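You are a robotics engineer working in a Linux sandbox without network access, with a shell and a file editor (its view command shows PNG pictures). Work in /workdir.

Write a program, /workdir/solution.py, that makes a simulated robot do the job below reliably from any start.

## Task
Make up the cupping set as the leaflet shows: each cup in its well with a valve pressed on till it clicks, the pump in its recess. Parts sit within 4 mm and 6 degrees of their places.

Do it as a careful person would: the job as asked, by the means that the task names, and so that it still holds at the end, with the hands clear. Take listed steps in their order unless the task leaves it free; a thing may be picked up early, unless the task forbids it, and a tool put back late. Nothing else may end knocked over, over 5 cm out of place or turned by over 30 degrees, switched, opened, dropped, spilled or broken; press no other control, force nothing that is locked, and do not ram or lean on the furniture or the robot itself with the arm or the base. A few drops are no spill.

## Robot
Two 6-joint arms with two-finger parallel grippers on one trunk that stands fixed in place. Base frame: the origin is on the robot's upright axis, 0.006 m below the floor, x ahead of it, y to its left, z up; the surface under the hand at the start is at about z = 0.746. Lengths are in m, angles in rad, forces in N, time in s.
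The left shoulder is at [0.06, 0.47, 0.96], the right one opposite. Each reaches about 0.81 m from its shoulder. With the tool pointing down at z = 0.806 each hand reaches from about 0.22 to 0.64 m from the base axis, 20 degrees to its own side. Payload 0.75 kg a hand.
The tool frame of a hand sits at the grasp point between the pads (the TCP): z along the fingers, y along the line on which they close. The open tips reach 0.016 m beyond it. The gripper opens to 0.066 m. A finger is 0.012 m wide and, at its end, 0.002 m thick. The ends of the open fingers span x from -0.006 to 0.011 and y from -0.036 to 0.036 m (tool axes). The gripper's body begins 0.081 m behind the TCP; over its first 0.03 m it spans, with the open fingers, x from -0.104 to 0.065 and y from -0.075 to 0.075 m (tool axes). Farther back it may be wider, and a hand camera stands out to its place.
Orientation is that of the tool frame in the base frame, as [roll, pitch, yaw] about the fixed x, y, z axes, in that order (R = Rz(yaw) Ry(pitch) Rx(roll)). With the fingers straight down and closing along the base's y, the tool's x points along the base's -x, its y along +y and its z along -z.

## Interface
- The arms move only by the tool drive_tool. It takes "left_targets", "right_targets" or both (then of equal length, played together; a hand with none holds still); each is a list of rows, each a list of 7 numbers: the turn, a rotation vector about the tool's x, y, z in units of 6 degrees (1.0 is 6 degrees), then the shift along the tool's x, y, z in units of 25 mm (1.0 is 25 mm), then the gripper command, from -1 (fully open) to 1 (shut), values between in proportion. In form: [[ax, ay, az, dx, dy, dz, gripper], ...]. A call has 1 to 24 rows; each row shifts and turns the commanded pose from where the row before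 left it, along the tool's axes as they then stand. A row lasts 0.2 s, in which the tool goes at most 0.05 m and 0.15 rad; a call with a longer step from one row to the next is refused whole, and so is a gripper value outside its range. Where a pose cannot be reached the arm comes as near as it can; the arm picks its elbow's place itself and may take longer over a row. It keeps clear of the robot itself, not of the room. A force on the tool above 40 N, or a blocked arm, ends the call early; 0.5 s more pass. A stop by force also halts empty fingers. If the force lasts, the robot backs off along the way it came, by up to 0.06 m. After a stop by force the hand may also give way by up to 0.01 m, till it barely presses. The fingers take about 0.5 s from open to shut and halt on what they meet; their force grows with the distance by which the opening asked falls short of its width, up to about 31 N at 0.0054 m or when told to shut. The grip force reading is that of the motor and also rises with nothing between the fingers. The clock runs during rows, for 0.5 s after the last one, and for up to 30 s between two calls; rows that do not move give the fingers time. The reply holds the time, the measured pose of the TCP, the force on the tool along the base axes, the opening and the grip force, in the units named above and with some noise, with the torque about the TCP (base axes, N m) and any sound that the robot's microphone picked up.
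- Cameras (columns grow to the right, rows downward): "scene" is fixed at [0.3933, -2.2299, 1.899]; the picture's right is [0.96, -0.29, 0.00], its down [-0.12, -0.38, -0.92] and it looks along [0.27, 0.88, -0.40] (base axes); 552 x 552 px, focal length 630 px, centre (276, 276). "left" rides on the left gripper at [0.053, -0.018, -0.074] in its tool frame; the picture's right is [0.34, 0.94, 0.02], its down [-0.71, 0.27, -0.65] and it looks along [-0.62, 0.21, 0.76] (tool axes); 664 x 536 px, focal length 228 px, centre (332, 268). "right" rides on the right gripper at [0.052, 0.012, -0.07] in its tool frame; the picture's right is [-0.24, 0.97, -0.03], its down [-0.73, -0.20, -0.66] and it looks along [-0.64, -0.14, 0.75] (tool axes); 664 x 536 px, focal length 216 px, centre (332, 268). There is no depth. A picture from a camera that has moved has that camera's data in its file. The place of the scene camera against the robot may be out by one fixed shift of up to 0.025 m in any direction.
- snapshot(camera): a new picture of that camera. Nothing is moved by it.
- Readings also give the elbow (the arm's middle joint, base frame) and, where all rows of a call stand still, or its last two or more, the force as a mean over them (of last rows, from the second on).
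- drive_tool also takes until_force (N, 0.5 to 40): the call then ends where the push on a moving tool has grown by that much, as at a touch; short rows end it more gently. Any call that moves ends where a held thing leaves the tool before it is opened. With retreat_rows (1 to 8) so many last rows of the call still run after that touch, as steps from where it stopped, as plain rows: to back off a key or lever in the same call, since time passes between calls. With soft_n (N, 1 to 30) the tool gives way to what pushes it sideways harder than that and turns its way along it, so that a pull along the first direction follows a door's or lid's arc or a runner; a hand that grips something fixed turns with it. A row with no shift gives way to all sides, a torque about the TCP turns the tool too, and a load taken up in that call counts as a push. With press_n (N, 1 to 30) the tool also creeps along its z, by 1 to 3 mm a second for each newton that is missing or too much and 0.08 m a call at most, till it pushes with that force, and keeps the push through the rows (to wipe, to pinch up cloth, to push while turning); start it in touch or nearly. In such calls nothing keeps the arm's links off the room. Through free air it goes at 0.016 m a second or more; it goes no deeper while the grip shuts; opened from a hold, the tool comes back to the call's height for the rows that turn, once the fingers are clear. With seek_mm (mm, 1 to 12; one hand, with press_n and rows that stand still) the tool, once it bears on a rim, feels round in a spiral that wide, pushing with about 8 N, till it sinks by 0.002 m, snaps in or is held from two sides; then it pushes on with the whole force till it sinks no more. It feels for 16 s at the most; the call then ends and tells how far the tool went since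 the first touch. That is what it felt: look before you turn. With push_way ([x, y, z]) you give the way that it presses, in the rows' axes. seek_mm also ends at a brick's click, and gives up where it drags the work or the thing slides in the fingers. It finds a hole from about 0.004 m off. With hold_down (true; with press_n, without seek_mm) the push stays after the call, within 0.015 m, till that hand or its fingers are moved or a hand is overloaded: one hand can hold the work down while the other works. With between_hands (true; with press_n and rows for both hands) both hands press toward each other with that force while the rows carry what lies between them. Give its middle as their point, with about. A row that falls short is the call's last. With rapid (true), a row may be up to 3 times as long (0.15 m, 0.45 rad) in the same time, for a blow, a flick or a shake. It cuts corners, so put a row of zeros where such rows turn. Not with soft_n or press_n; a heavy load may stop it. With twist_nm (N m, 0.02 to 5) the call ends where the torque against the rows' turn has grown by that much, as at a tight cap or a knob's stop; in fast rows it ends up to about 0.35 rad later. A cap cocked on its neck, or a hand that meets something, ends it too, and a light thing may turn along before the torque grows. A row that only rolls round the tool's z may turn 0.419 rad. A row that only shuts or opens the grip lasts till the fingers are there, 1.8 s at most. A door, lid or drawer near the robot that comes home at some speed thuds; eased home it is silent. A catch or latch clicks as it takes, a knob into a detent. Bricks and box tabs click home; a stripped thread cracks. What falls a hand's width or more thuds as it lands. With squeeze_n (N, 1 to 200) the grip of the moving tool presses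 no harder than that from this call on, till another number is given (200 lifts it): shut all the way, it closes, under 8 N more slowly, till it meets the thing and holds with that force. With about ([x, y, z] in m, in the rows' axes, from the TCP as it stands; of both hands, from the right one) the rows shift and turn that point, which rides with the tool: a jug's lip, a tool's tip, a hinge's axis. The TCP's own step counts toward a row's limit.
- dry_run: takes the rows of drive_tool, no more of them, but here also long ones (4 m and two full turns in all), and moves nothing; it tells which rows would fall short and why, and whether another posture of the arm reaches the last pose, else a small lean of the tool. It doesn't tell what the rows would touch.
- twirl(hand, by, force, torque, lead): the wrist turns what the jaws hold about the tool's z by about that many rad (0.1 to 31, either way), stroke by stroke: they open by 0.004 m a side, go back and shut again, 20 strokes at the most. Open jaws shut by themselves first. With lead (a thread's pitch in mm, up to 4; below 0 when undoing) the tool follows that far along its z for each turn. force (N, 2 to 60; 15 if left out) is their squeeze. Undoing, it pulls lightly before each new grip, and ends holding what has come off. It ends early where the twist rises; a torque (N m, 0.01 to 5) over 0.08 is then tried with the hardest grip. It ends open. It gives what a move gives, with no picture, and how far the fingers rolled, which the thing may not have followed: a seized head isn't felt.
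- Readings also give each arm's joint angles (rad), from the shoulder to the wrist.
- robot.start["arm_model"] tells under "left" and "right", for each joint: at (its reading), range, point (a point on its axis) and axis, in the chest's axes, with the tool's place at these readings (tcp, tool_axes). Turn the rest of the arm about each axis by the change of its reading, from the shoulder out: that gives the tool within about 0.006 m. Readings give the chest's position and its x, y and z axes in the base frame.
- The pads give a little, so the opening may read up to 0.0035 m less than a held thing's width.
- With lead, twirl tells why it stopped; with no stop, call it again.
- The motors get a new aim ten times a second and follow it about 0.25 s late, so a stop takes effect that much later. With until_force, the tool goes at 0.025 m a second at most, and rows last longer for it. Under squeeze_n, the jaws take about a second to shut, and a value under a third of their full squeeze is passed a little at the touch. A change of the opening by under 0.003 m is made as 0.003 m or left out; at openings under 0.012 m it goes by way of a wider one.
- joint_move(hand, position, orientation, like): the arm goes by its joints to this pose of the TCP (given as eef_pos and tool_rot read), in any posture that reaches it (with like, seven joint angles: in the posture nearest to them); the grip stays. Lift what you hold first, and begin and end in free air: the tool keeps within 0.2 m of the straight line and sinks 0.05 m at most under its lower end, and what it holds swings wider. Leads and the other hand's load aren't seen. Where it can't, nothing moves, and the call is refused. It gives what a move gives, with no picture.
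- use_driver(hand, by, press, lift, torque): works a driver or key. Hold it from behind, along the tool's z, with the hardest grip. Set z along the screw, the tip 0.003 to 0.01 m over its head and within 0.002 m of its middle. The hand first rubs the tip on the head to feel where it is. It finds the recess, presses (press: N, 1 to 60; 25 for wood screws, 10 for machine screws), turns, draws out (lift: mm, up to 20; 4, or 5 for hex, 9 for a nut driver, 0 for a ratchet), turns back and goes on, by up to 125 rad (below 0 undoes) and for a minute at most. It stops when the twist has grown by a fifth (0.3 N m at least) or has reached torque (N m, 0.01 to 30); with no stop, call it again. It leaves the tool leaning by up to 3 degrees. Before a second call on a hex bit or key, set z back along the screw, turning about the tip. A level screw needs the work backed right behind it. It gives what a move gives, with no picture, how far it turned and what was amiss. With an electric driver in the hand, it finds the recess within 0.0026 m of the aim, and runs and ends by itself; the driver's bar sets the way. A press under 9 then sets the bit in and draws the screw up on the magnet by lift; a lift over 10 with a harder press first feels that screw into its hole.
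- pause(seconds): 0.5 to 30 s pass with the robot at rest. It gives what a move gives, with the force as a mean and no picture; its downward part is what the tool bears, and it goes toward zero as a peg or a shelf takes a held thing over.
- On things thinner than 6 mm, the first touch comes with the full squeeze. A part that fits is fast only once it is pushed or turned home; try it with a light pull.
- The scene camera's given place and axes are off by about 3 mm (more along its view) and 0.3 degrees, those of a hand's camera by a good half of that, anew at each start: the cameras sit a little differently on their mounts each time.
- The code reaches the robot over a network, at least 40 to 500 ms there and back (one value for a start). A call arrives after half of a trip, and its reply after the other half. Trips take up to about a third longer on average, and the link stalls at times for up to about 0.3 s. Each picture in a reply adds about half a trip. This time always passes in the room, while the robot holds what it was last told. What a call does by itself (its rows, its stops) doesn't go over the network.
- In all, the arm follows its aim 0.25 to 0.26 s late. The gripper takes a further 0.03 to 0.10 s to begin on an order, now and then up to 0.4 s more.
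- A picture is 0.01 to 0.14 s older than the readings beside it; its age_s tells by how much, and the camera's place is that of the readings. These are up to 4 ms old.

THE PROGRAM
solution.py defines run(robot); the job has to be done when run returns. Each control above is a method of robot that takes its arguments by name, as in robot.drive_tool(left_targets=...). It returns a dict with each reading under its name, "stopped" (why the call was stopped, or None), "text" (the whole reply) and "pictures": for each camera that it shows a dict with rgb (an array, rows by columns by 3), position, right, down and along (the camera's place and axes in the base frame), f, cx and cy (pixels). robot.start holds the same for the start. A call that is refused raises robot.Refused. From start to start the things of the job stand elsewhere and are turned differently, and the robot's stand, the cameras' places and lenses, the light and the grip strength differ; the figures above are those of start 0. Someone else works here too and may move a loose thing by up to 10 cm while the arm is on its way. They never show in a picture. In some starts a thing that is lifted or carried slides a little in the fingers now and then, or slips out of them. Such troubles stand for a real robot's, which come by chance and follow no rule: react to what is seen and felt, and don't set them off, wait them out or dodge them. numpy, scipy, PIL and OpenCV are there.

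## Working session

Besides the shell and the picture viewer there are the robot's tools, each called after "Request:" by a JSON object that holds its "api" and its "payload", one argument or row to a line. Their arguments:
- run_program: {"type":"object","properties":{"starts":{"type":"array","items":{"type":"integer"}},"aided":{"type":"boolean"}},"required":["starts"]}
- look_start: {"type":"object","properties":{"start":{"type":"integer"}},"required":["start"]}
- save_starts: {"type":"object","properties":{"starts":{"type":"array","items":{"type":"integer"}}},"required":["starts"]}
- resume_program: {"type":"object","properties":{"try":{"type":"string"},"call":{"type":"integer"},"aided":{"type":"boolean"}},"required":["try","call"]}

Start 0 reads:
time_s: 0.0
left_eef_pos: [0.3499, 0.2285, 1.0253]
left_tool_rot: [3.135, -0.01, 3.142]
left_force: [-0.8, 0.8, -0.1]
left_moment: [-0.02, 0.02, -0.02]
left_opening: 0.0661
left_grasp_force: 0.1
left_joint angles: [0.693, 0.073, 0.0, 1.595, 0.002, 1.485, 0.691]
left_elbow: [0.123, 0.418, 1.2551]
right_eef_pos: [0.2737, -0.0958, 1.0789]
right_tool_rot: [-3.131, -0.005, 3.141]
right_force: [0.2, -0.7, -0.2]
right_moment: [0.05, -0.01, 0.0]
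right_opening: 0.0661
right_grasp_force: 0.1
right_joint angles: [1.052, 0.267, 0.0, 1.154, 0.0, 1.733, 1.051]
right_elbow: [0.1279, -0.3509, 1.2339]
chest position: [-0.0, 0.0, 0.96]
chest axes: [[1.0, 0.0001, 0.0], [-0.0001, 1.0, 0.0], [0.0, 0.0, 1.0]]
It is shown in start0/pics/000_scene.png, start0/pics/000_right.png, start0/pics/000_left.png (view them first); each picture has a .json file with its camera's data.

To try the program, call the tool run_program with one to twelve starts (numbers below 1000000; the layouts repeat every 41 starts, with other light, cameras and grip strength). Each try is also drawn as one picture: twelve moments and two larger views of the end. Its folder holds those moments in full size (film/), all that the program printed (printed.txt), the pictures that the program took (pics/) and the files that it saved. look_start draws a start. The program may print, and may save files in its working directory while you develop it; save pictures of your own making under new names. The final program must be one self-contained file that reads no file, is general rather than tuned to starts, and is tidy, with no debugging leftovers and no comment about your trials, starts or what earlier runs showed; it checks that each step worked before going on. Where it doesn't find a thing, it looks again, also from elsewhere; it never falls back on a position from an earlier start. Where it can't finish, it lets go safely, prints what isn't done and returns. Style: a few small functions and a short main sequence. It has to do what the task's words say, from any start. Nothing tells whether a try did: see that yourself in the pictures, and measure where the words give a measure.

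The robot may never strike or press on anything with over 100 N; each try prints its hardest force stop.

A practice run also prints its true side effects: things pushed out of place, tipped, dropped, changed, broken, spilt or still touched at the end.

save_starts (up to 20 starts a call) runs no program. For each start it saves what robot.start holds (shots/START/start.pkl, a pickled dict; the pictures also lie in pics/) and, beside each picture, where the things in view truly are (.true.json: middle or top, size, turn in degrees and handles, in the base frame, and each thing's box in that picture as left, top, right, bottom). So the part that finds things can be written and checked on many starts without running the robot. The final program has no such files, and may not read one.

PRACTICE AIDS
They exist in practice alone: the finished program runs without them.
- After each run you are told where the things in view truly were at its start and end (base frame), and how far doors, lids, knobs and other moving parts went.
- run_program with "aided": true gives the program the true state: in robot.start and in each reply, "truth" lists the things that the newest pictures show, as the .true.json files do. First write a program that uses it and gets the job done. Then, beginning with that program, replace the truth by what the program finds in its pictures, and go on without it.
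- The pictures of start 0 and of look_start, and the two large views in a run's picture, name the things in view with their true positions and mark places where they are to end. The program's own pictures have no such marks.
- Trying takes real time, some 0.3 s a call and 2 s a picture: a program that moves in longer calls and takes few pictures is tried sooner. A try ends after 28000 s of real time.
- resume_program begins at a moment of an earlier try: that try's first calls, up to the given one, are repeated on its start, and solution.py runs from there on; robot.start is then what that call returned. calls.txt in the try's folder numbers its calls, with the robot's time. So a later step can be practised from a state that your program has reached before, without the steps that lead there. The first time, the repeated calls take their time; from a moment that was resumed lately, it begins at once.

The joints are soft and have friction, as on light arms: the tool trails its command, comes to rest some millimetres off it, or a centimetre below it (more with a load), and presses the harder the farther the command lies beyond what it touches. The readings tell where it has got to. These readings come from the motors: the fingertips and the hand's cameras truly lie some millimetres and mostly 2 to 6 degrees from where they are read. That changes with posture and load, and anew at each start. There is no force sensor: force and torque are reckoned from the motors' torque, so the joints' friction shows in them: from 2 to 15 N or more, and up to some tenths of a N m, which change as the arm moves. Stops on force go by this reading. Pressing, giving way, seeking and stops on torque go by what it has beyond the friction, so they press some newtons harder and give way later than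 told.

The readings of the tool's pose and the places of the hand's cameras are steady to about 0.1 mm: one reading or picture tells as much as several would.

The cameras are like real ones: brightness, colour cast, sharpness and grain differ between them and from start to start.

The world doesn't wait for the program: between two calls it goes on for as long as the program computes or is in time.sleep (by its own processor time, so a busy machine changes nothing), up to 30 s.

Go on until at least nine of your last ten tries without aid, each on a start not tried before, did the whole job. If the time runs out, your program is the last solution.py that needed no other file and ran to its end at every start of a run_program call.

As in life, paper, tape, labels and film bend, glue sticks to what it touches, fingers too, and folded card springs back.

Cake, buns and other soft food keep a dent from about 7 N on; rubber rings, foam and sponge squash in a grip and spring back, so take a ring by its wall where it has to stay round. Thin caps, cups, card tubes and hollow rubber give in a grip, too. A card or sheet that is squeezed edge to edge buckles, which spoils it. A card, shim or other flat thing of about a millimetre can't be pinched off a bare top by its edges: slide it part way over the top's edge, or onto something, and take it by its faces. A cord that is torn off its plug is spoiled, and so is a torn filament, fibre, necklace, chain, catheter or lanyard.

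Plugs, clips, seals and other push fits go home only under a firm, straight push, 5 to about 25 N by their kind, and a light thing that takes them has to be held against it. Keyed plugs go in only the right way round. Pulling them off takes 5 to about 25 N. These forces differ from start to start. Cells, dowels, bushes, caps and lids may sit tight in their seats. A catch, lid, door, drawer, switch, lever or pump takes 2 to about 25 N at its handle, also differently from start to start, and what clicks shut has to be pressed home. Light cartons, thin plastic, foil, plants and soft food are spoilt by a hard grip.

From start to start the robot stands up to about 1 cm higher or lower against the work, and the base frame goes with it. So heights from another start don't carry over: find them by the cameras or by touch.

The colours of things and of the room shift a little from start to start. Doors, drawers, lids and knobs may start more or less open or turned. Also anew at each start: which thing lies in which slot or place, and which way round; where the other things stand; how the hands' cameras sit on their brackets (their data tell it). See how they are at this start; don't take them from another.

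```bash
cd /workdir; ls -laR . | head -50; for f in start0/pics/*.json; do echo $f; cat $f; echo; done; nproc; free -g; python3 -c "import cv2, scipy, numpy; print(cv2.__version__, scipy.__version__, numpy.__version__)"; python3 --version; pip list 2>/dev/null
```

```text
.:
total 16
drwxr-xr-x  4 agent agent 4096 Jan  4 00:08 .
drwxr-xr-x 22 root  root  4096 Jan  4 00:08 ..
drwxr-xr-x  2 agent agent 4096 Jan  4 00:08 pics
drwxr-xr-x  3 agent agent 4096 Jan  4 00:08 start0

./pics:
total 8
drwxr-xr-x 2 agent agent 4096 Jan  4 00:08 .
drwxr-xr-x 4 agent agent 4096 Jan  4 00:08 ..

./start0:
total 12
drwxr-xr-x 3 agent agent 4096 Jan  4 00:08 .
drwxr-xr-x 4 agent agent 4096 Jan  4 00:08 ..
drwxr-xr-x 2 agent agent 4096 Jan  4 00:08 pics

./start0/pics:
total 1628
drwxr-xr-x 2 agent agent   4096 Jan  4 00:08 .
drwxr-xr-x 3 agent agent   4096 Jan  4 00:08 ..
-rw-r--r-- 1 agent agent    198 Jan  1  1970 000_left.json
-rw-r--r-- 1 agent agent 527466 Jan  1  1970 000_left.png
-rw-r--r-- 1 agent agent    197 Jan  1  1970 000_right.json
-rw-r--r-- 1 agent agent 546549 Jan  1  1970 000_right.png
-rw-r--r-- 1 agent agent    194 Jan  1  1970 000_scene.json
-rw-r--r-- 1 agent agent 567726 Jan  1  1970 000_scene.png
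start0/pics/000_left.json
{"position": [0.2976, 0.2102, 1.1009], "right": [-0.3385, 0.9409, -0.009], "down": [0.7174, 0.2642, 0.6447], "along": [0.6089, 0.2117, -0.7644], "f": 227.7, "cx": 332.0, "cy": 268.0, "age_s": 0.055}
start0/pics/000_right.json
{"position": [0.222, -0.0833, 1.15], "right": [0.2376, 0.9713, 0.0141], "down": [0.7314, -0.1885, 0.6554], "along": [0.6392, -0.1454, -0.7552], "f": 215.5, "cx": 332.0, "cy": 268.0, "age_s": 0.054}
start0/pics/000_scene.json
{"position": [0.3933, -2.2299, 1.899], "right": [0.9571, -0.2897, 0.0], "down": [-0.115, -0.38, -0.9178], "along": [0.2659, 0.8784, -0.397], "f": 629.7, "cx": 276.0, "cy": 276.0, "age_s": 0.108}
2
               total        used        free      shared  buff/cache   available
Mem:               3           0           3           0           0           3
Swap:              0           0           0
4.12.0 1.16.1 2.3.5
Python 3.13.15
```

View /workdir/start0/pics/000_scene.png

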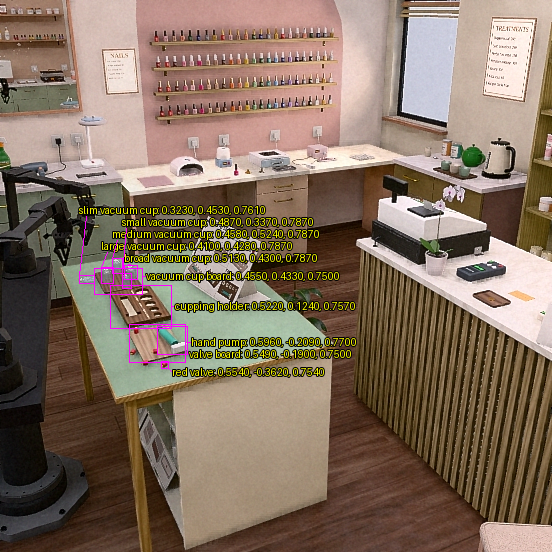

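View /workdir/start0/pics/000_left.png

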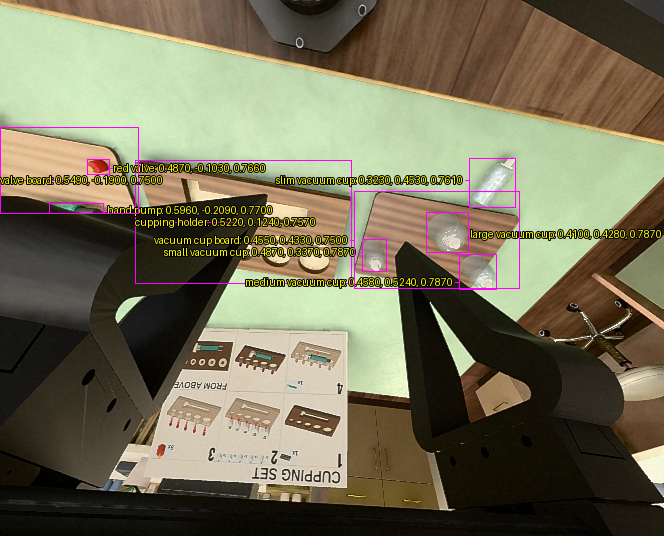

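View /workdir/start0/pics/000_right.png

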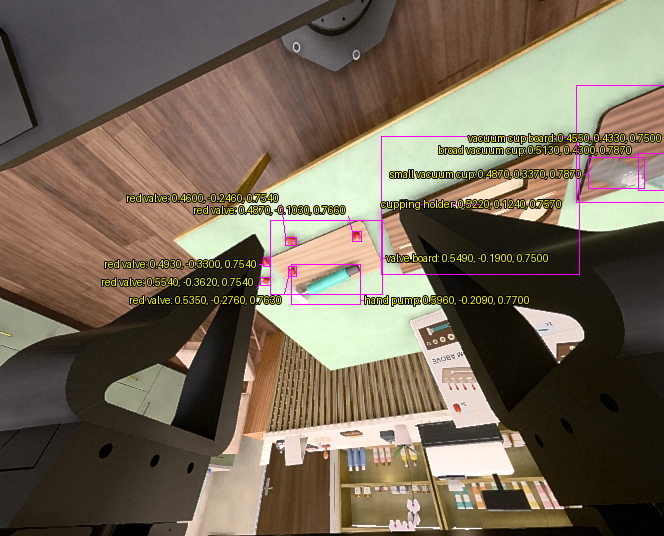

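Request:
{"api": "save_starts", "payload": {
  "starts": [0,1,2,3,4,5,6,7,8,9,10,11,12,13,14,15,16,17,18,19]
}}

```text
shots/0: start.pkl, pics/000_scene.true.json, pics/000_right.true.json, pics/000_left.true.json
shots/1: start.pkl, pics/000_scene.true.json, pics/000_right.true.json, pics/000_left.true.json
shots/2: start.pkl, pics/000_scene.true.json, pics/000_right.true.json, pics/000_left.true.json
shots/3: start.pkl, pics/000_scene.true.json, pics/000_right.true.json, pics/000_left.true.json
shots/4: start.pkl, pics/000_scene.true.json, pics/000_right.true.json, pics/000_left.true.json
shots/5: start.pkl, pics/000_scene.true.json, pics/000_right.true.json, pics/000_left.true.json
shots/6: start.pkl, pics/000_scene.true.json, pics/000_right.true.json, pics/000_left.true.json
shots/7: start.pkl, pics/000_scene.true.json, pics/000_right.true.json, pics/000_left.true.json
shots/8: start.pkl, pics/000_scene.true.json, pics/000_right.true.json, pics/000_left.true.json
shots/9: start.pkl, pics/000_scene.true.json, pics/000_right.true.json, pics/000_left.true.json
shots/10: start.pkl, pics/000_scene.true.json, pics/000_right.true.json, pics/000_left.true.json
shots/11: start.pkl, pics/000_scene.true.json, pics/000_right.true.json, pics/000_left.true.json
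shots/12: start.pkl, pics/000_scene.true.json, pics/000_right.true.json, pics/000_left.true.json
shots/13: start.pkl, pics/000_scene.true.json, pics/000_right.true.json, pics/000_left.true.json
shots/14: start.pkl, pics/000_scene.true.json, pics/000_right.true.json, pics/000_left.true.json
shots/15: start.pkl, pics/000_scene.true.json, pics/000_right.true.json, pics/000_left.true.json
shots/16: start.pkl, pics/000_scene.true.json, pics/000_right.true.json, pics/000_left.true.json
shots/17: start.pkl, pics/000_scene.true.json, pics/000_right.true.json, pics/000_left.true.json
shots/18: start.pkl, pics/000_scene.true.json, pics/000_right.true.json, pics/000_left.true.json
shots/19: start.pkl, pics/000_scene.true.json, pics/000_right.true.json, pics/000_left.true.json
```

```bash
cd /workdir; ls -R shots/0; cat shots/0/pics/*.true.json; python3 -c "
import pickle,pprint
d=pickle.load(open('shots/0/start.pkl','rb'))
for k,v in d.items():
    if k=='pictures':
        for c,p in v.items(): print(c,{a:(b if a!='rgb' else b.shape) for a,b in p.items()})
    else: print(k, repr(v))
"
```

```text
shots/0:
pics
start.pkl

shots/0/pics:
000_left.json
000_left.png
000_left.true.json
000_right.json
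000_right.png
000_right.true.json
000_scene.json
000_scene.png
000_scene.true.json
{"time_s": 0.0, "things": [{"name": "cupping holder", "centre": [0.522, 0.124, 0.757], "size": [0.316, 0.17, 0.022], "yaw": -81.0, "tilt": 0, "foot_top_z": [0.746, 0.768], "box": [135, 160, 351, 283]}, {"name": "broad vacuum cup", "centre": [0.513, 0.43, 0.787], "size": [0.056, 0.056, 0.064], "yaw": -23.0, "tilt": 0, "foot_top_z": [0.755, 0.819]}, {"name": "large vacuum cup", "centre": [0.41, 0.428, 0.787], "size": [0.05, 0.05, 0.064], "yaw": -81.0, "tilt": 0, "foot_top_z": [0.755, 0.819], "box": [426, 212, 468, 252]}, {"name": "medium vacuum cup", "centre": [0.458, 0.524, 0.787], "size": [0.044, 0.044, 0.064], "yaw": 158.0, "tilt": 0, "foot_top_z": [0.755, 0.819], "box": [459, 254, 496, 289]}, {"name": "small vacuum cup", "centre": [0.487, 0.337, 0.787], "size": [0.038, 0.038, 0.064], "yaw": -116.0, "tilt": 0, "foot_top_z": [0.755, 0.819], "box": [362, 239, 386, 271]}, {"name": "slim vacuum cup", "centre": [0.323, 0.453, 0.761], "size": [0.032, 0.032, 0.064], "yaw": -100.0, "tilt": 91, "foot_top_z": [0.743, 0.779], "box": [469, 158, 515, 207]}, {"name": "hand pump", "centre": [0.596, -0.209, 0.77], "size": [0.187, 0.056, 0.03], "yaw": -74.0, "tilt": 0, "foot_top_z": [0.755, 0.785], "box": [49, 203, 103, 213]}, {"name": "red valve", "centre": [0.487, -0.103, 0.766], "size": [0.017, 0.017, 0.022], "yaw": 99.0, "tilt": 0, "foot_top_z": [0.755, 0.777], "box": [87, 159, 109, 174]}, {"name": "red valve", "centre": [0.493, -0.33, 0.754], "size": [0.017, 0.017, 0.022], "yaw": -179.0, "tilt": 90, "foot_top_z": [0.746, 0.763]}, {"name": "red valve", "centre": [0.46, -0.246, 0.754], "size": [0.017, 0.017, 0.022], "yaw": 152.0, "tilt": 90, "foot_top_z": [0.743, 0.764]}, {"name": "red valve", "centre":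 [0.535, -0.276, 0.763], "size": [0.017, 0.017, 0.022], "yaw": 171.0, "tilt": 90, "foot_top_z": [0.755, 0.772]}, {"name": "red valve", "centre": [0.554, -0.362, 0.754], "size": [0.017, 0.017, 0.022], "yaw": 134.0, "tilt": 90, "foot_top_z": [0.744, 0.764]}, {"name": "vacuum cup board", "centre": [0.455, 0.433, 0.75], "size": [0.24, 0.165, 0.009], "yaw": -81.0, "tilt": 0, "foot_top_z": [0.746, 0.755], "box": [354, 191, 519, 288]}, {"name": "valve board", "centre": [0.549, -0.19, 0.75], "size": [0.24, 0.15, 0.009], "yaw": -81.0, "tilt": 0, "foot_top_z": [0.746, 0.755], "box": [0, 127, 138, 213]}]}{"time_s": 0.0, "things": [{"name": "cupping holder", "centre": [0.522, 0.124, 0.757], "size": [0.316, 0.17, 0.022], "yaw": -81.0, "tilt": 0, "foot_top_z": [0.746, 0.768], "box": [381, 136, 579, 274]}, {"name": "broad vacuum cup", "centre": [0.513, 0.43, 0.787], "size": [0.056, 0.056, 0.064], "yaw": -23.0, "tilt": 0, "foot_top_z": [0.755, 0.819], "box": [638, 153, 664, 190]}, {"name": "large vacuum cup", "centre": [0.41, 0.428, 0.787], "size": [0.05, 0.05, 0.064], "yaw": -81.0, "tilt": 0, "foot_top_z": [0.755, 0.819]}, {"name": "medium vacuum cup", "centre": [0.458, 0.524, 0.787], "size": [0.044, 0.044, 0.064], "yaw": 158.0, "tilt": 0, "foot_top_z": [0.755, 0.819]}, {"name": "small vacuum cup", "centre": [0.487, 0.337, 0.787], "size": [0.038, 0.038, 0.064], "yaw": -116.0, "tilt": 0, "foot_top_z": [0.755, 0.819], "box": [588, 157, 644, 188]}, {"name": "slim vacuum cup", "centre": [0.323, 0.453, 0.761], "size": [0.032, 0.032, 0.064], "yaw": -100.0, "tilt": 91, "foot_top_z": [0.743, 0.779]}, {"name": "hand pump", "centre": [0.596, -0.209, 0.77], "size": [0.187, 0.056, 0.03], "yaw": -74.0, "tilt": 0, "foot_top_z": [0.755, 0.785], "box": [291, 264, 360, 304]}, {"name": "red valve", "centre":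 [0.487, -0.103, 0.766], "size": [0.017, 0.017, 0.022], "yaw": 99.0, "tilt": 0, "foot_top_z": [0.755, 0.777], "box": [352, 231, 361, 241]}, {"name": "red valve", "centre": [0.493, -0.33, 0.754], "size": [0.017, 0.017, 0.022], "yaw": -179.0, "tilt": 90, "foot_top_z": [0.746, 0.763], "box": [263, 257, 269, 266]}, {"name": "red valve", "centre": [0.46, -0.246, 0.754], "size": [0.017, 0.017, 0.022], "yaw": 152.0, "tilt": 90, "foot_top_z": [0.743, 0.764], "box": [285, 237, 296, 245]}, {"name": "red valve", "centre": [0.535, -0.276, 0.763], "size": [0.017, 0.017, 0.022], "yaw": 171.0, "tilt": 90, "foot_top_z": [0.755, 0.772], "box": [288, 266, 296, 276]}, {"name": "red valve", "centre": [0.554, -0.362, 0.754], "size": [0.017, 0.017, 0.022], "yaw": 134.0, "tilt": 90, "foot_top_z": [0.744, 0.764], "box": [260, 277, 270, 285]}, {"name": "vacuum cup board", "centre": [0.455, 0.433, 0.75], "size": [0.24, 0.165, 0.009], "yaw": -81.0, "tilt": 0, "foot_top_z": [0.746, 0.755], "box": [576, 85, 664, 202]}, {"name": "valve board", "centre": [0.549, -0.19, 0.75], "size": [0.24, 0.15, 0.009], "yaw": -81.0, "tilt": 0, "foot_top_z": [0.746, 0.755], "box": [270, 220, 382, 294]}]}{"time_s": 0.0, "things": [{"name": "cupping holder", "centre": [0.522, 0.124, 0.757], "size": [0.316, 0.17, 0.022], "yaw": -81.0, "tilt": 0, "foot_top_z": [0.746, 0.768], "box": [110, 285, 171, 328]}, {"name": "broad vacuum cup", "centre": [0.513, 0.43, 0.787], "size": [0.056, 0.056, 0.064], "yaw": -23.0, "tilt": 0, "foot_top_z": [0.755, 0.819], "box": [124, 265, 137, 279]}, {"name": "large vacuum cup", "centre": [0.41, 0.428, 0.787], "size": [0.05, 0.05, 0.064], "yaw": -81.0, "tilt": 0, "foot_top_z": [0.755, 0.819], "box": [101, 267, 113, 283]}, {"name": "medium vacuum cup", "centre": [0.458, 0.524, 0.787], "size":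 [0.044, 0.044, 0.064], "yaw": 158.0, "tilt": 0, "foot_top_z": [0.755, 0.819], "box": [112, 258, 122, 273]}, {"name": "small vacuum cup", "centre": [0.487, 0.337, 0.787], "size": [0.038, 0.038, 0.064], "yaw": -116.0, "tilt": 0, "foot_top_z": [0.755, 0.819], "box": [122, 273, 131, 288]}, {"name": "slim vacuum cup", "centre": [0.323, 0.453, 0.761], "size": [0.032, 0.032, 0.064], "yaw": -100.0, "tilt": 91, "foot_top_z": [0.743, 0.779], "box": [79, 275, 94, 283]}, {"name": "hand pump", "centre": [0.596, -0.209, 0.77], "size": [0.187, 0.056, 0.03], "yaw": -74.0, "tilt": 0, "foot_top_z": [0.755, 0.785], "box": [157, 326, 187, 354]}, {"name": "red valve", "centre": [0.487, -0.103, 0.766], "size": [0.017, 0.017, 0.022], "yaw": 99.0, "tilt": 0, "foot_top_z": [0.755, 0.777]}, {"name": "red valve", "centre": [0.493, -0.33, 0.754], "size": [0.017, 0.017, 0.022], "yaw": -179.0, "tilt": 90, "foot_top_z": [0.746, 0.763]}, {"name": "red valve", "centre": [0.46, -0.246, 0.754], "size": [0.017, 0.017, 0.022], "yaw": 152.0, "tilt": 90, "foot_top_z": [0.743, 0.764]}, {"name": "red valve", "centre": [0.535, -0.276, 0.763], "size": [0.017, 0.017, 0.022], "yaw": 171.0, "tilt": 90, "foot_top_z": [0.755, 0.772]}, {"name": "red valve", "centre": [0.554, -0.362, 0.754], "size": [0.017, 0.017, 0.022], "yaw": 134.0, "tilt": 90, "foot_top_z": [0.744, 0.764], "box": [161, 361, 168, 368]}, {"name": "vacuum cup board", "centre": [0.455, 0.433, 0.75], "size": [0.24, 0.165, 0.009], "yaw": -81.0, "tilt": 0, "foot_top_z": [0.746, 0.755], "box": [94, 268, 142, 294]}, {"name": "valve board", "centre": [0.549, -0.19, 0.75], "size": [0.24, 0.15, 0.009], "yaw": -81.0, "tilt": 0, "foot_top_z": [0.746, 0.755], "box": [129, 324, 185, 362]}]}stopped None
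text 'time_s: 0.0\nleft_eef_pos: [0.3499, 0.2285, 1.0253]\nleft_tool_rot: [3.135, -0.01, 3.142]\nleft_force: [-0.8, 0.8, -0.1]\nleft_moment: [-0.02, 0.02, -0.02]\nleft_opening: 0.0661\nleft_grasp_force: 0.1\nleft_joint angles: [0.693, 0.073, 0.0, 1.595, 0.002, 1.485, 0.691]\nleft_elbow: [0.123, 0.418, 1.2551]\nright_eef_pos: [0.2737, -0.0958, 1.0789]\nright_tool_rot: [-3.131, -0.005, 3.141]\nright_force: [0.2, -0.7, -0.2]\nright_moment: [0.05, -0.01, 0.0]\nright_opening: 0.0661\nright_grasp_force: 0.1\nright_joint angles: [1.052, 0.267, 0.0, 1.154, 0.0, 1.733, 1.051]\nright_elbow: [0.1279, -0.3509, 1.2339]\nchest position: [-0.0, 0.0, 0.96]\nchest axes: [[1.0, 0.0001, 0.0], [-0.0001, 1.0, 0.0], [0.0, 0.0, 1.0]]'
time_s 0.0
left_eef_pos [0.3499, 0.2285, 1.0253]
left_tool_rot [3.135, -0.01, 3.142]
left_force [-0.8, 0.8, -0.1]
left_moment [-0.02, 0.02, -0.02]
left_opening 0.0661
left_grasp_force 0.1
left_joint angles [0.693, 0.073, 0.0, 1.595, 0.002, 1.485, 0.691]
left_elbow [0.123, 0.418, 1.2551]
right_eef_pos [0.2737, -0.0958, 1.0789]
right_tool_rot [-3.131, -0.005, 3.141]
right_force [0.2, -0.7, -0.2]
right_moment [0.05, -0.01, 0.0]
right_opening 0.0661
right_grasp_force 0.1
right_joint angles [1.052, 0.267, 0.0, 1.154, 0.0, 1.733, 1.051]
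right_elbow [0.1279, -0.3509, 1.2339]
chest position [-0.0, 0.0, 0.96]
chest axes [[1.0, 0.0001, 0.0], [-0.0001, 1.0, 0.0], [0.0, 0.0, 1.0]]
scene {'position': array([ 0.3933, -2.2299,  1.899 ]), 'right': array([ 0.9571, -0.2897,  0.    ]), 'down': array([-0.115 , -0.38  , -0.9178]), 'along': array([ 0.2659,  0.8784, -0.397 ]), 'f': 629.7, 'cx': 276.0, 'cy': 276.0, 'age_s': 0.108, 'rgb': (552, 552, 3)}
right {'position': array([ 0.222 , -0.0833,  1.15  ]), 'right': array([0.2376, 0.9713, 0.0141]), 'down': array([ 0.7314, -0.1885,  0.6554]), 'along': array([ 0.6392, -0.1454, -0.7552]), 'f': 215.5, 'cx': 332.0, 'cy': 268.0, 'age_s': 0.054, 'rgb': (536, 664, 3)}
left {'position': array([0.2976, 0.2102, 1.1009]), 'right': array([-0.3385,  0.9409, -0.009 ]), 'down': array([0.7174, 0.2642, 0.6447]), 'along': array([ 0.6089,  0.2117, -0.7644]), 'f': 227.7, 'cx': 332.0, 'cy': 268.0, 'age_s': 0.055, 'rgb': (536, 664, 3)}
arm_model {'left': {'at': [0.69324, 0.07383, 0.00017, 1.59575, 0.00157, 1.48562, 0.6915], 'range': [[-3.05433, 3.05433], [-1.81514, 1.22173], [0.0, 0.0], [0.03491, 3.10669], [-3.05433, 3.05433], [-1.8326, 2.19911], [-3.05433, 3.05433]], 'point': [[0.06, 0.47, -0.0481], [0.06, 0.47, 0.0], [0.06, 0.47, 0.0], [0.1227, 0.4179, 0.2948], [0.2758, 0.2907, 0.2751], [0.3523, 0.2271, 0.2652], [0.3511, 0.2279, 0.1605]], 'axis': [[0.0, 0.0, -1.0], [0.6391, 0.7691, 0.0], [0.0, 0.0, 0.0], [0.6391, 0.7691, 0.0], [-0.7654, 0.636, 0.0986], [0.639, 0.7692, -0.0016], [0.0115, -0.0075, 0.9999]], 'slides': [False, False, False, False, False, False, False], 'tcp': [0.3501, 0.2286, 0.0655], 'tool_axes': [[-0.9999, 0.0008, 0.0107], [0.0009, 1.0, 0.0074], [-0.0107, 0.0075, -0.9999]]}, 'right': {'at': [1.05208, 0.26651, 0.00017, 1.15419, -0.00017, 1.73276, 1.05104], 'range': [[-3.05433, 3.05433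], [-1.81514, 1.22173], [0.0, 0.0], [0.03491, 3.10669], [-3.05433, 3.05433], [-1.8326, 2.19911], [-3.05433, 3.05433]], 'point': [[0.06, -0.47, -0.048], [0.06, -0.47, 0.0], [0.06, -0.47, 0.0], [0.1276, -0.3515, 0.2737], [0.2257, -0.1797, 0.3036], [0.2747, -0.0939, 0.3186], [0.2741, -0.095, 0.2138]], 'axis': [[0.0, 0.0, 1.0], [-0.8685, 0.4957, 0.0], [0.0, 0.0, 0.0], [-0.8685, 0.4957, 0.0], [0.4902, 0.8587, 0.1495], [-0.8685, 0.4958, -0.0002], [-0.0057, -0.0105, -0.9999]], 'slides': [False, False, False, False, False, False, False], 'tcp': [0.2736, -0.096, 0.1189], 'tool_axes': [[-1.0, -0.0003, 0.0049], [-0.0003, 0.9999, -0.0105], [-0.0049, -0.0105, -0.9999]]}}
```

Request:
{"api": "save_starts", "payload": {
  "starts": [20,21,22,23,24,25,26,27,28,29,30,31,32,33,34,35,36,37,38,39]
}}

```text
shots/20: start.pkl, pics/000_scene.true.json, pics/000_right.true.json, pics/000_left.true.json
shots/21: start.pkl, pics/000_scene.true.json, pics/000_right.true.json, pics/000_left.true.json
shots/22: start.pkl, pics/000_scene.true.json, pics/000_right.true.json, pics/000_left.true.json
shots/23: start.pkl, pics/000_scene.true.json, pics/000_right.true.json, pics/000_left.true.json
shots/24: start.pkl, pics/000_scene.true.json, pics/000_right.true.json, pics/000_left.true.json
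shots/25: start.pkl, pics/000_scene.true.json, pics/000_right.true.json, pics/000_left.true.json
shots/26: start.pkl, pics/000_scene.true.json, pics/000_right.true.json, pics/000_left.true.json
shots/27: start.pkl, pics/000_scene.true.json, pics/000_right.true.json, pics/000_left.true.json
shots/28: start.pkl, pics/000_scene.true.json, pics/000_right.true.json, pics/000_left.true.json
shots/29: start.pkl, pics/000_scene.true.json, pics/000_right.true.json, pics/000_left.true.json
shots/30: start.pkl, pics/000_scene.true.json, pics/000_right.true.json, pics/000_left.true.json
shots/31: start.pkl, pics/000_scene.true.json, pics/000_right.true.json, pics/000_left.true.json
shots/32: start.pkl, pics/000_scene.true.json, pics/000_right.true.json, pics/000_left.true.json
shots/33: start.pkl, pics/000_scene.true.json, pics/000_right.true.json, pics/000_left.true.json
shots/34: start.pkl, pics/000_scene.true.json, pics/000_right.true.json, pics/000_left.true.json
shots/35: start.pkl, pics/000_scene.true.json, pics/000_right.true.json, pics/000_left.true.json
shots/36: start.pkl, pics/000_scene.true.json, pics/000_right.true.json, pics/000_left.true.json
shots/37: start.pkl, pics/000_scene.true.json, pics/000_right.true.json, pics/000_left.true.json
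shots/38: start.pkl, pics/000_scene.true.json, pics/000_right.true.json, pics/000_left.true.json
shots/39: start.pkl, pics/000_scene.true.json, pics/000_right.true.json, pics/000_left.true.json
```

Request:
{"api": "save_starts", "payload": {
  "starts": [40,41,42]
}}

```text
shots/40: start.pkl, pics/000_scene.true.json, pics/000_right.true.json, pics/000_left.true.json
shots/41: start.pkl, pics/000_scene.true.json, pics/000_right.true.json, pics/000_left.true.json
shots/42: start.pkl, pics/000_scene.true.json, pics/000_right.true.json, pics/000_left.true.json
```

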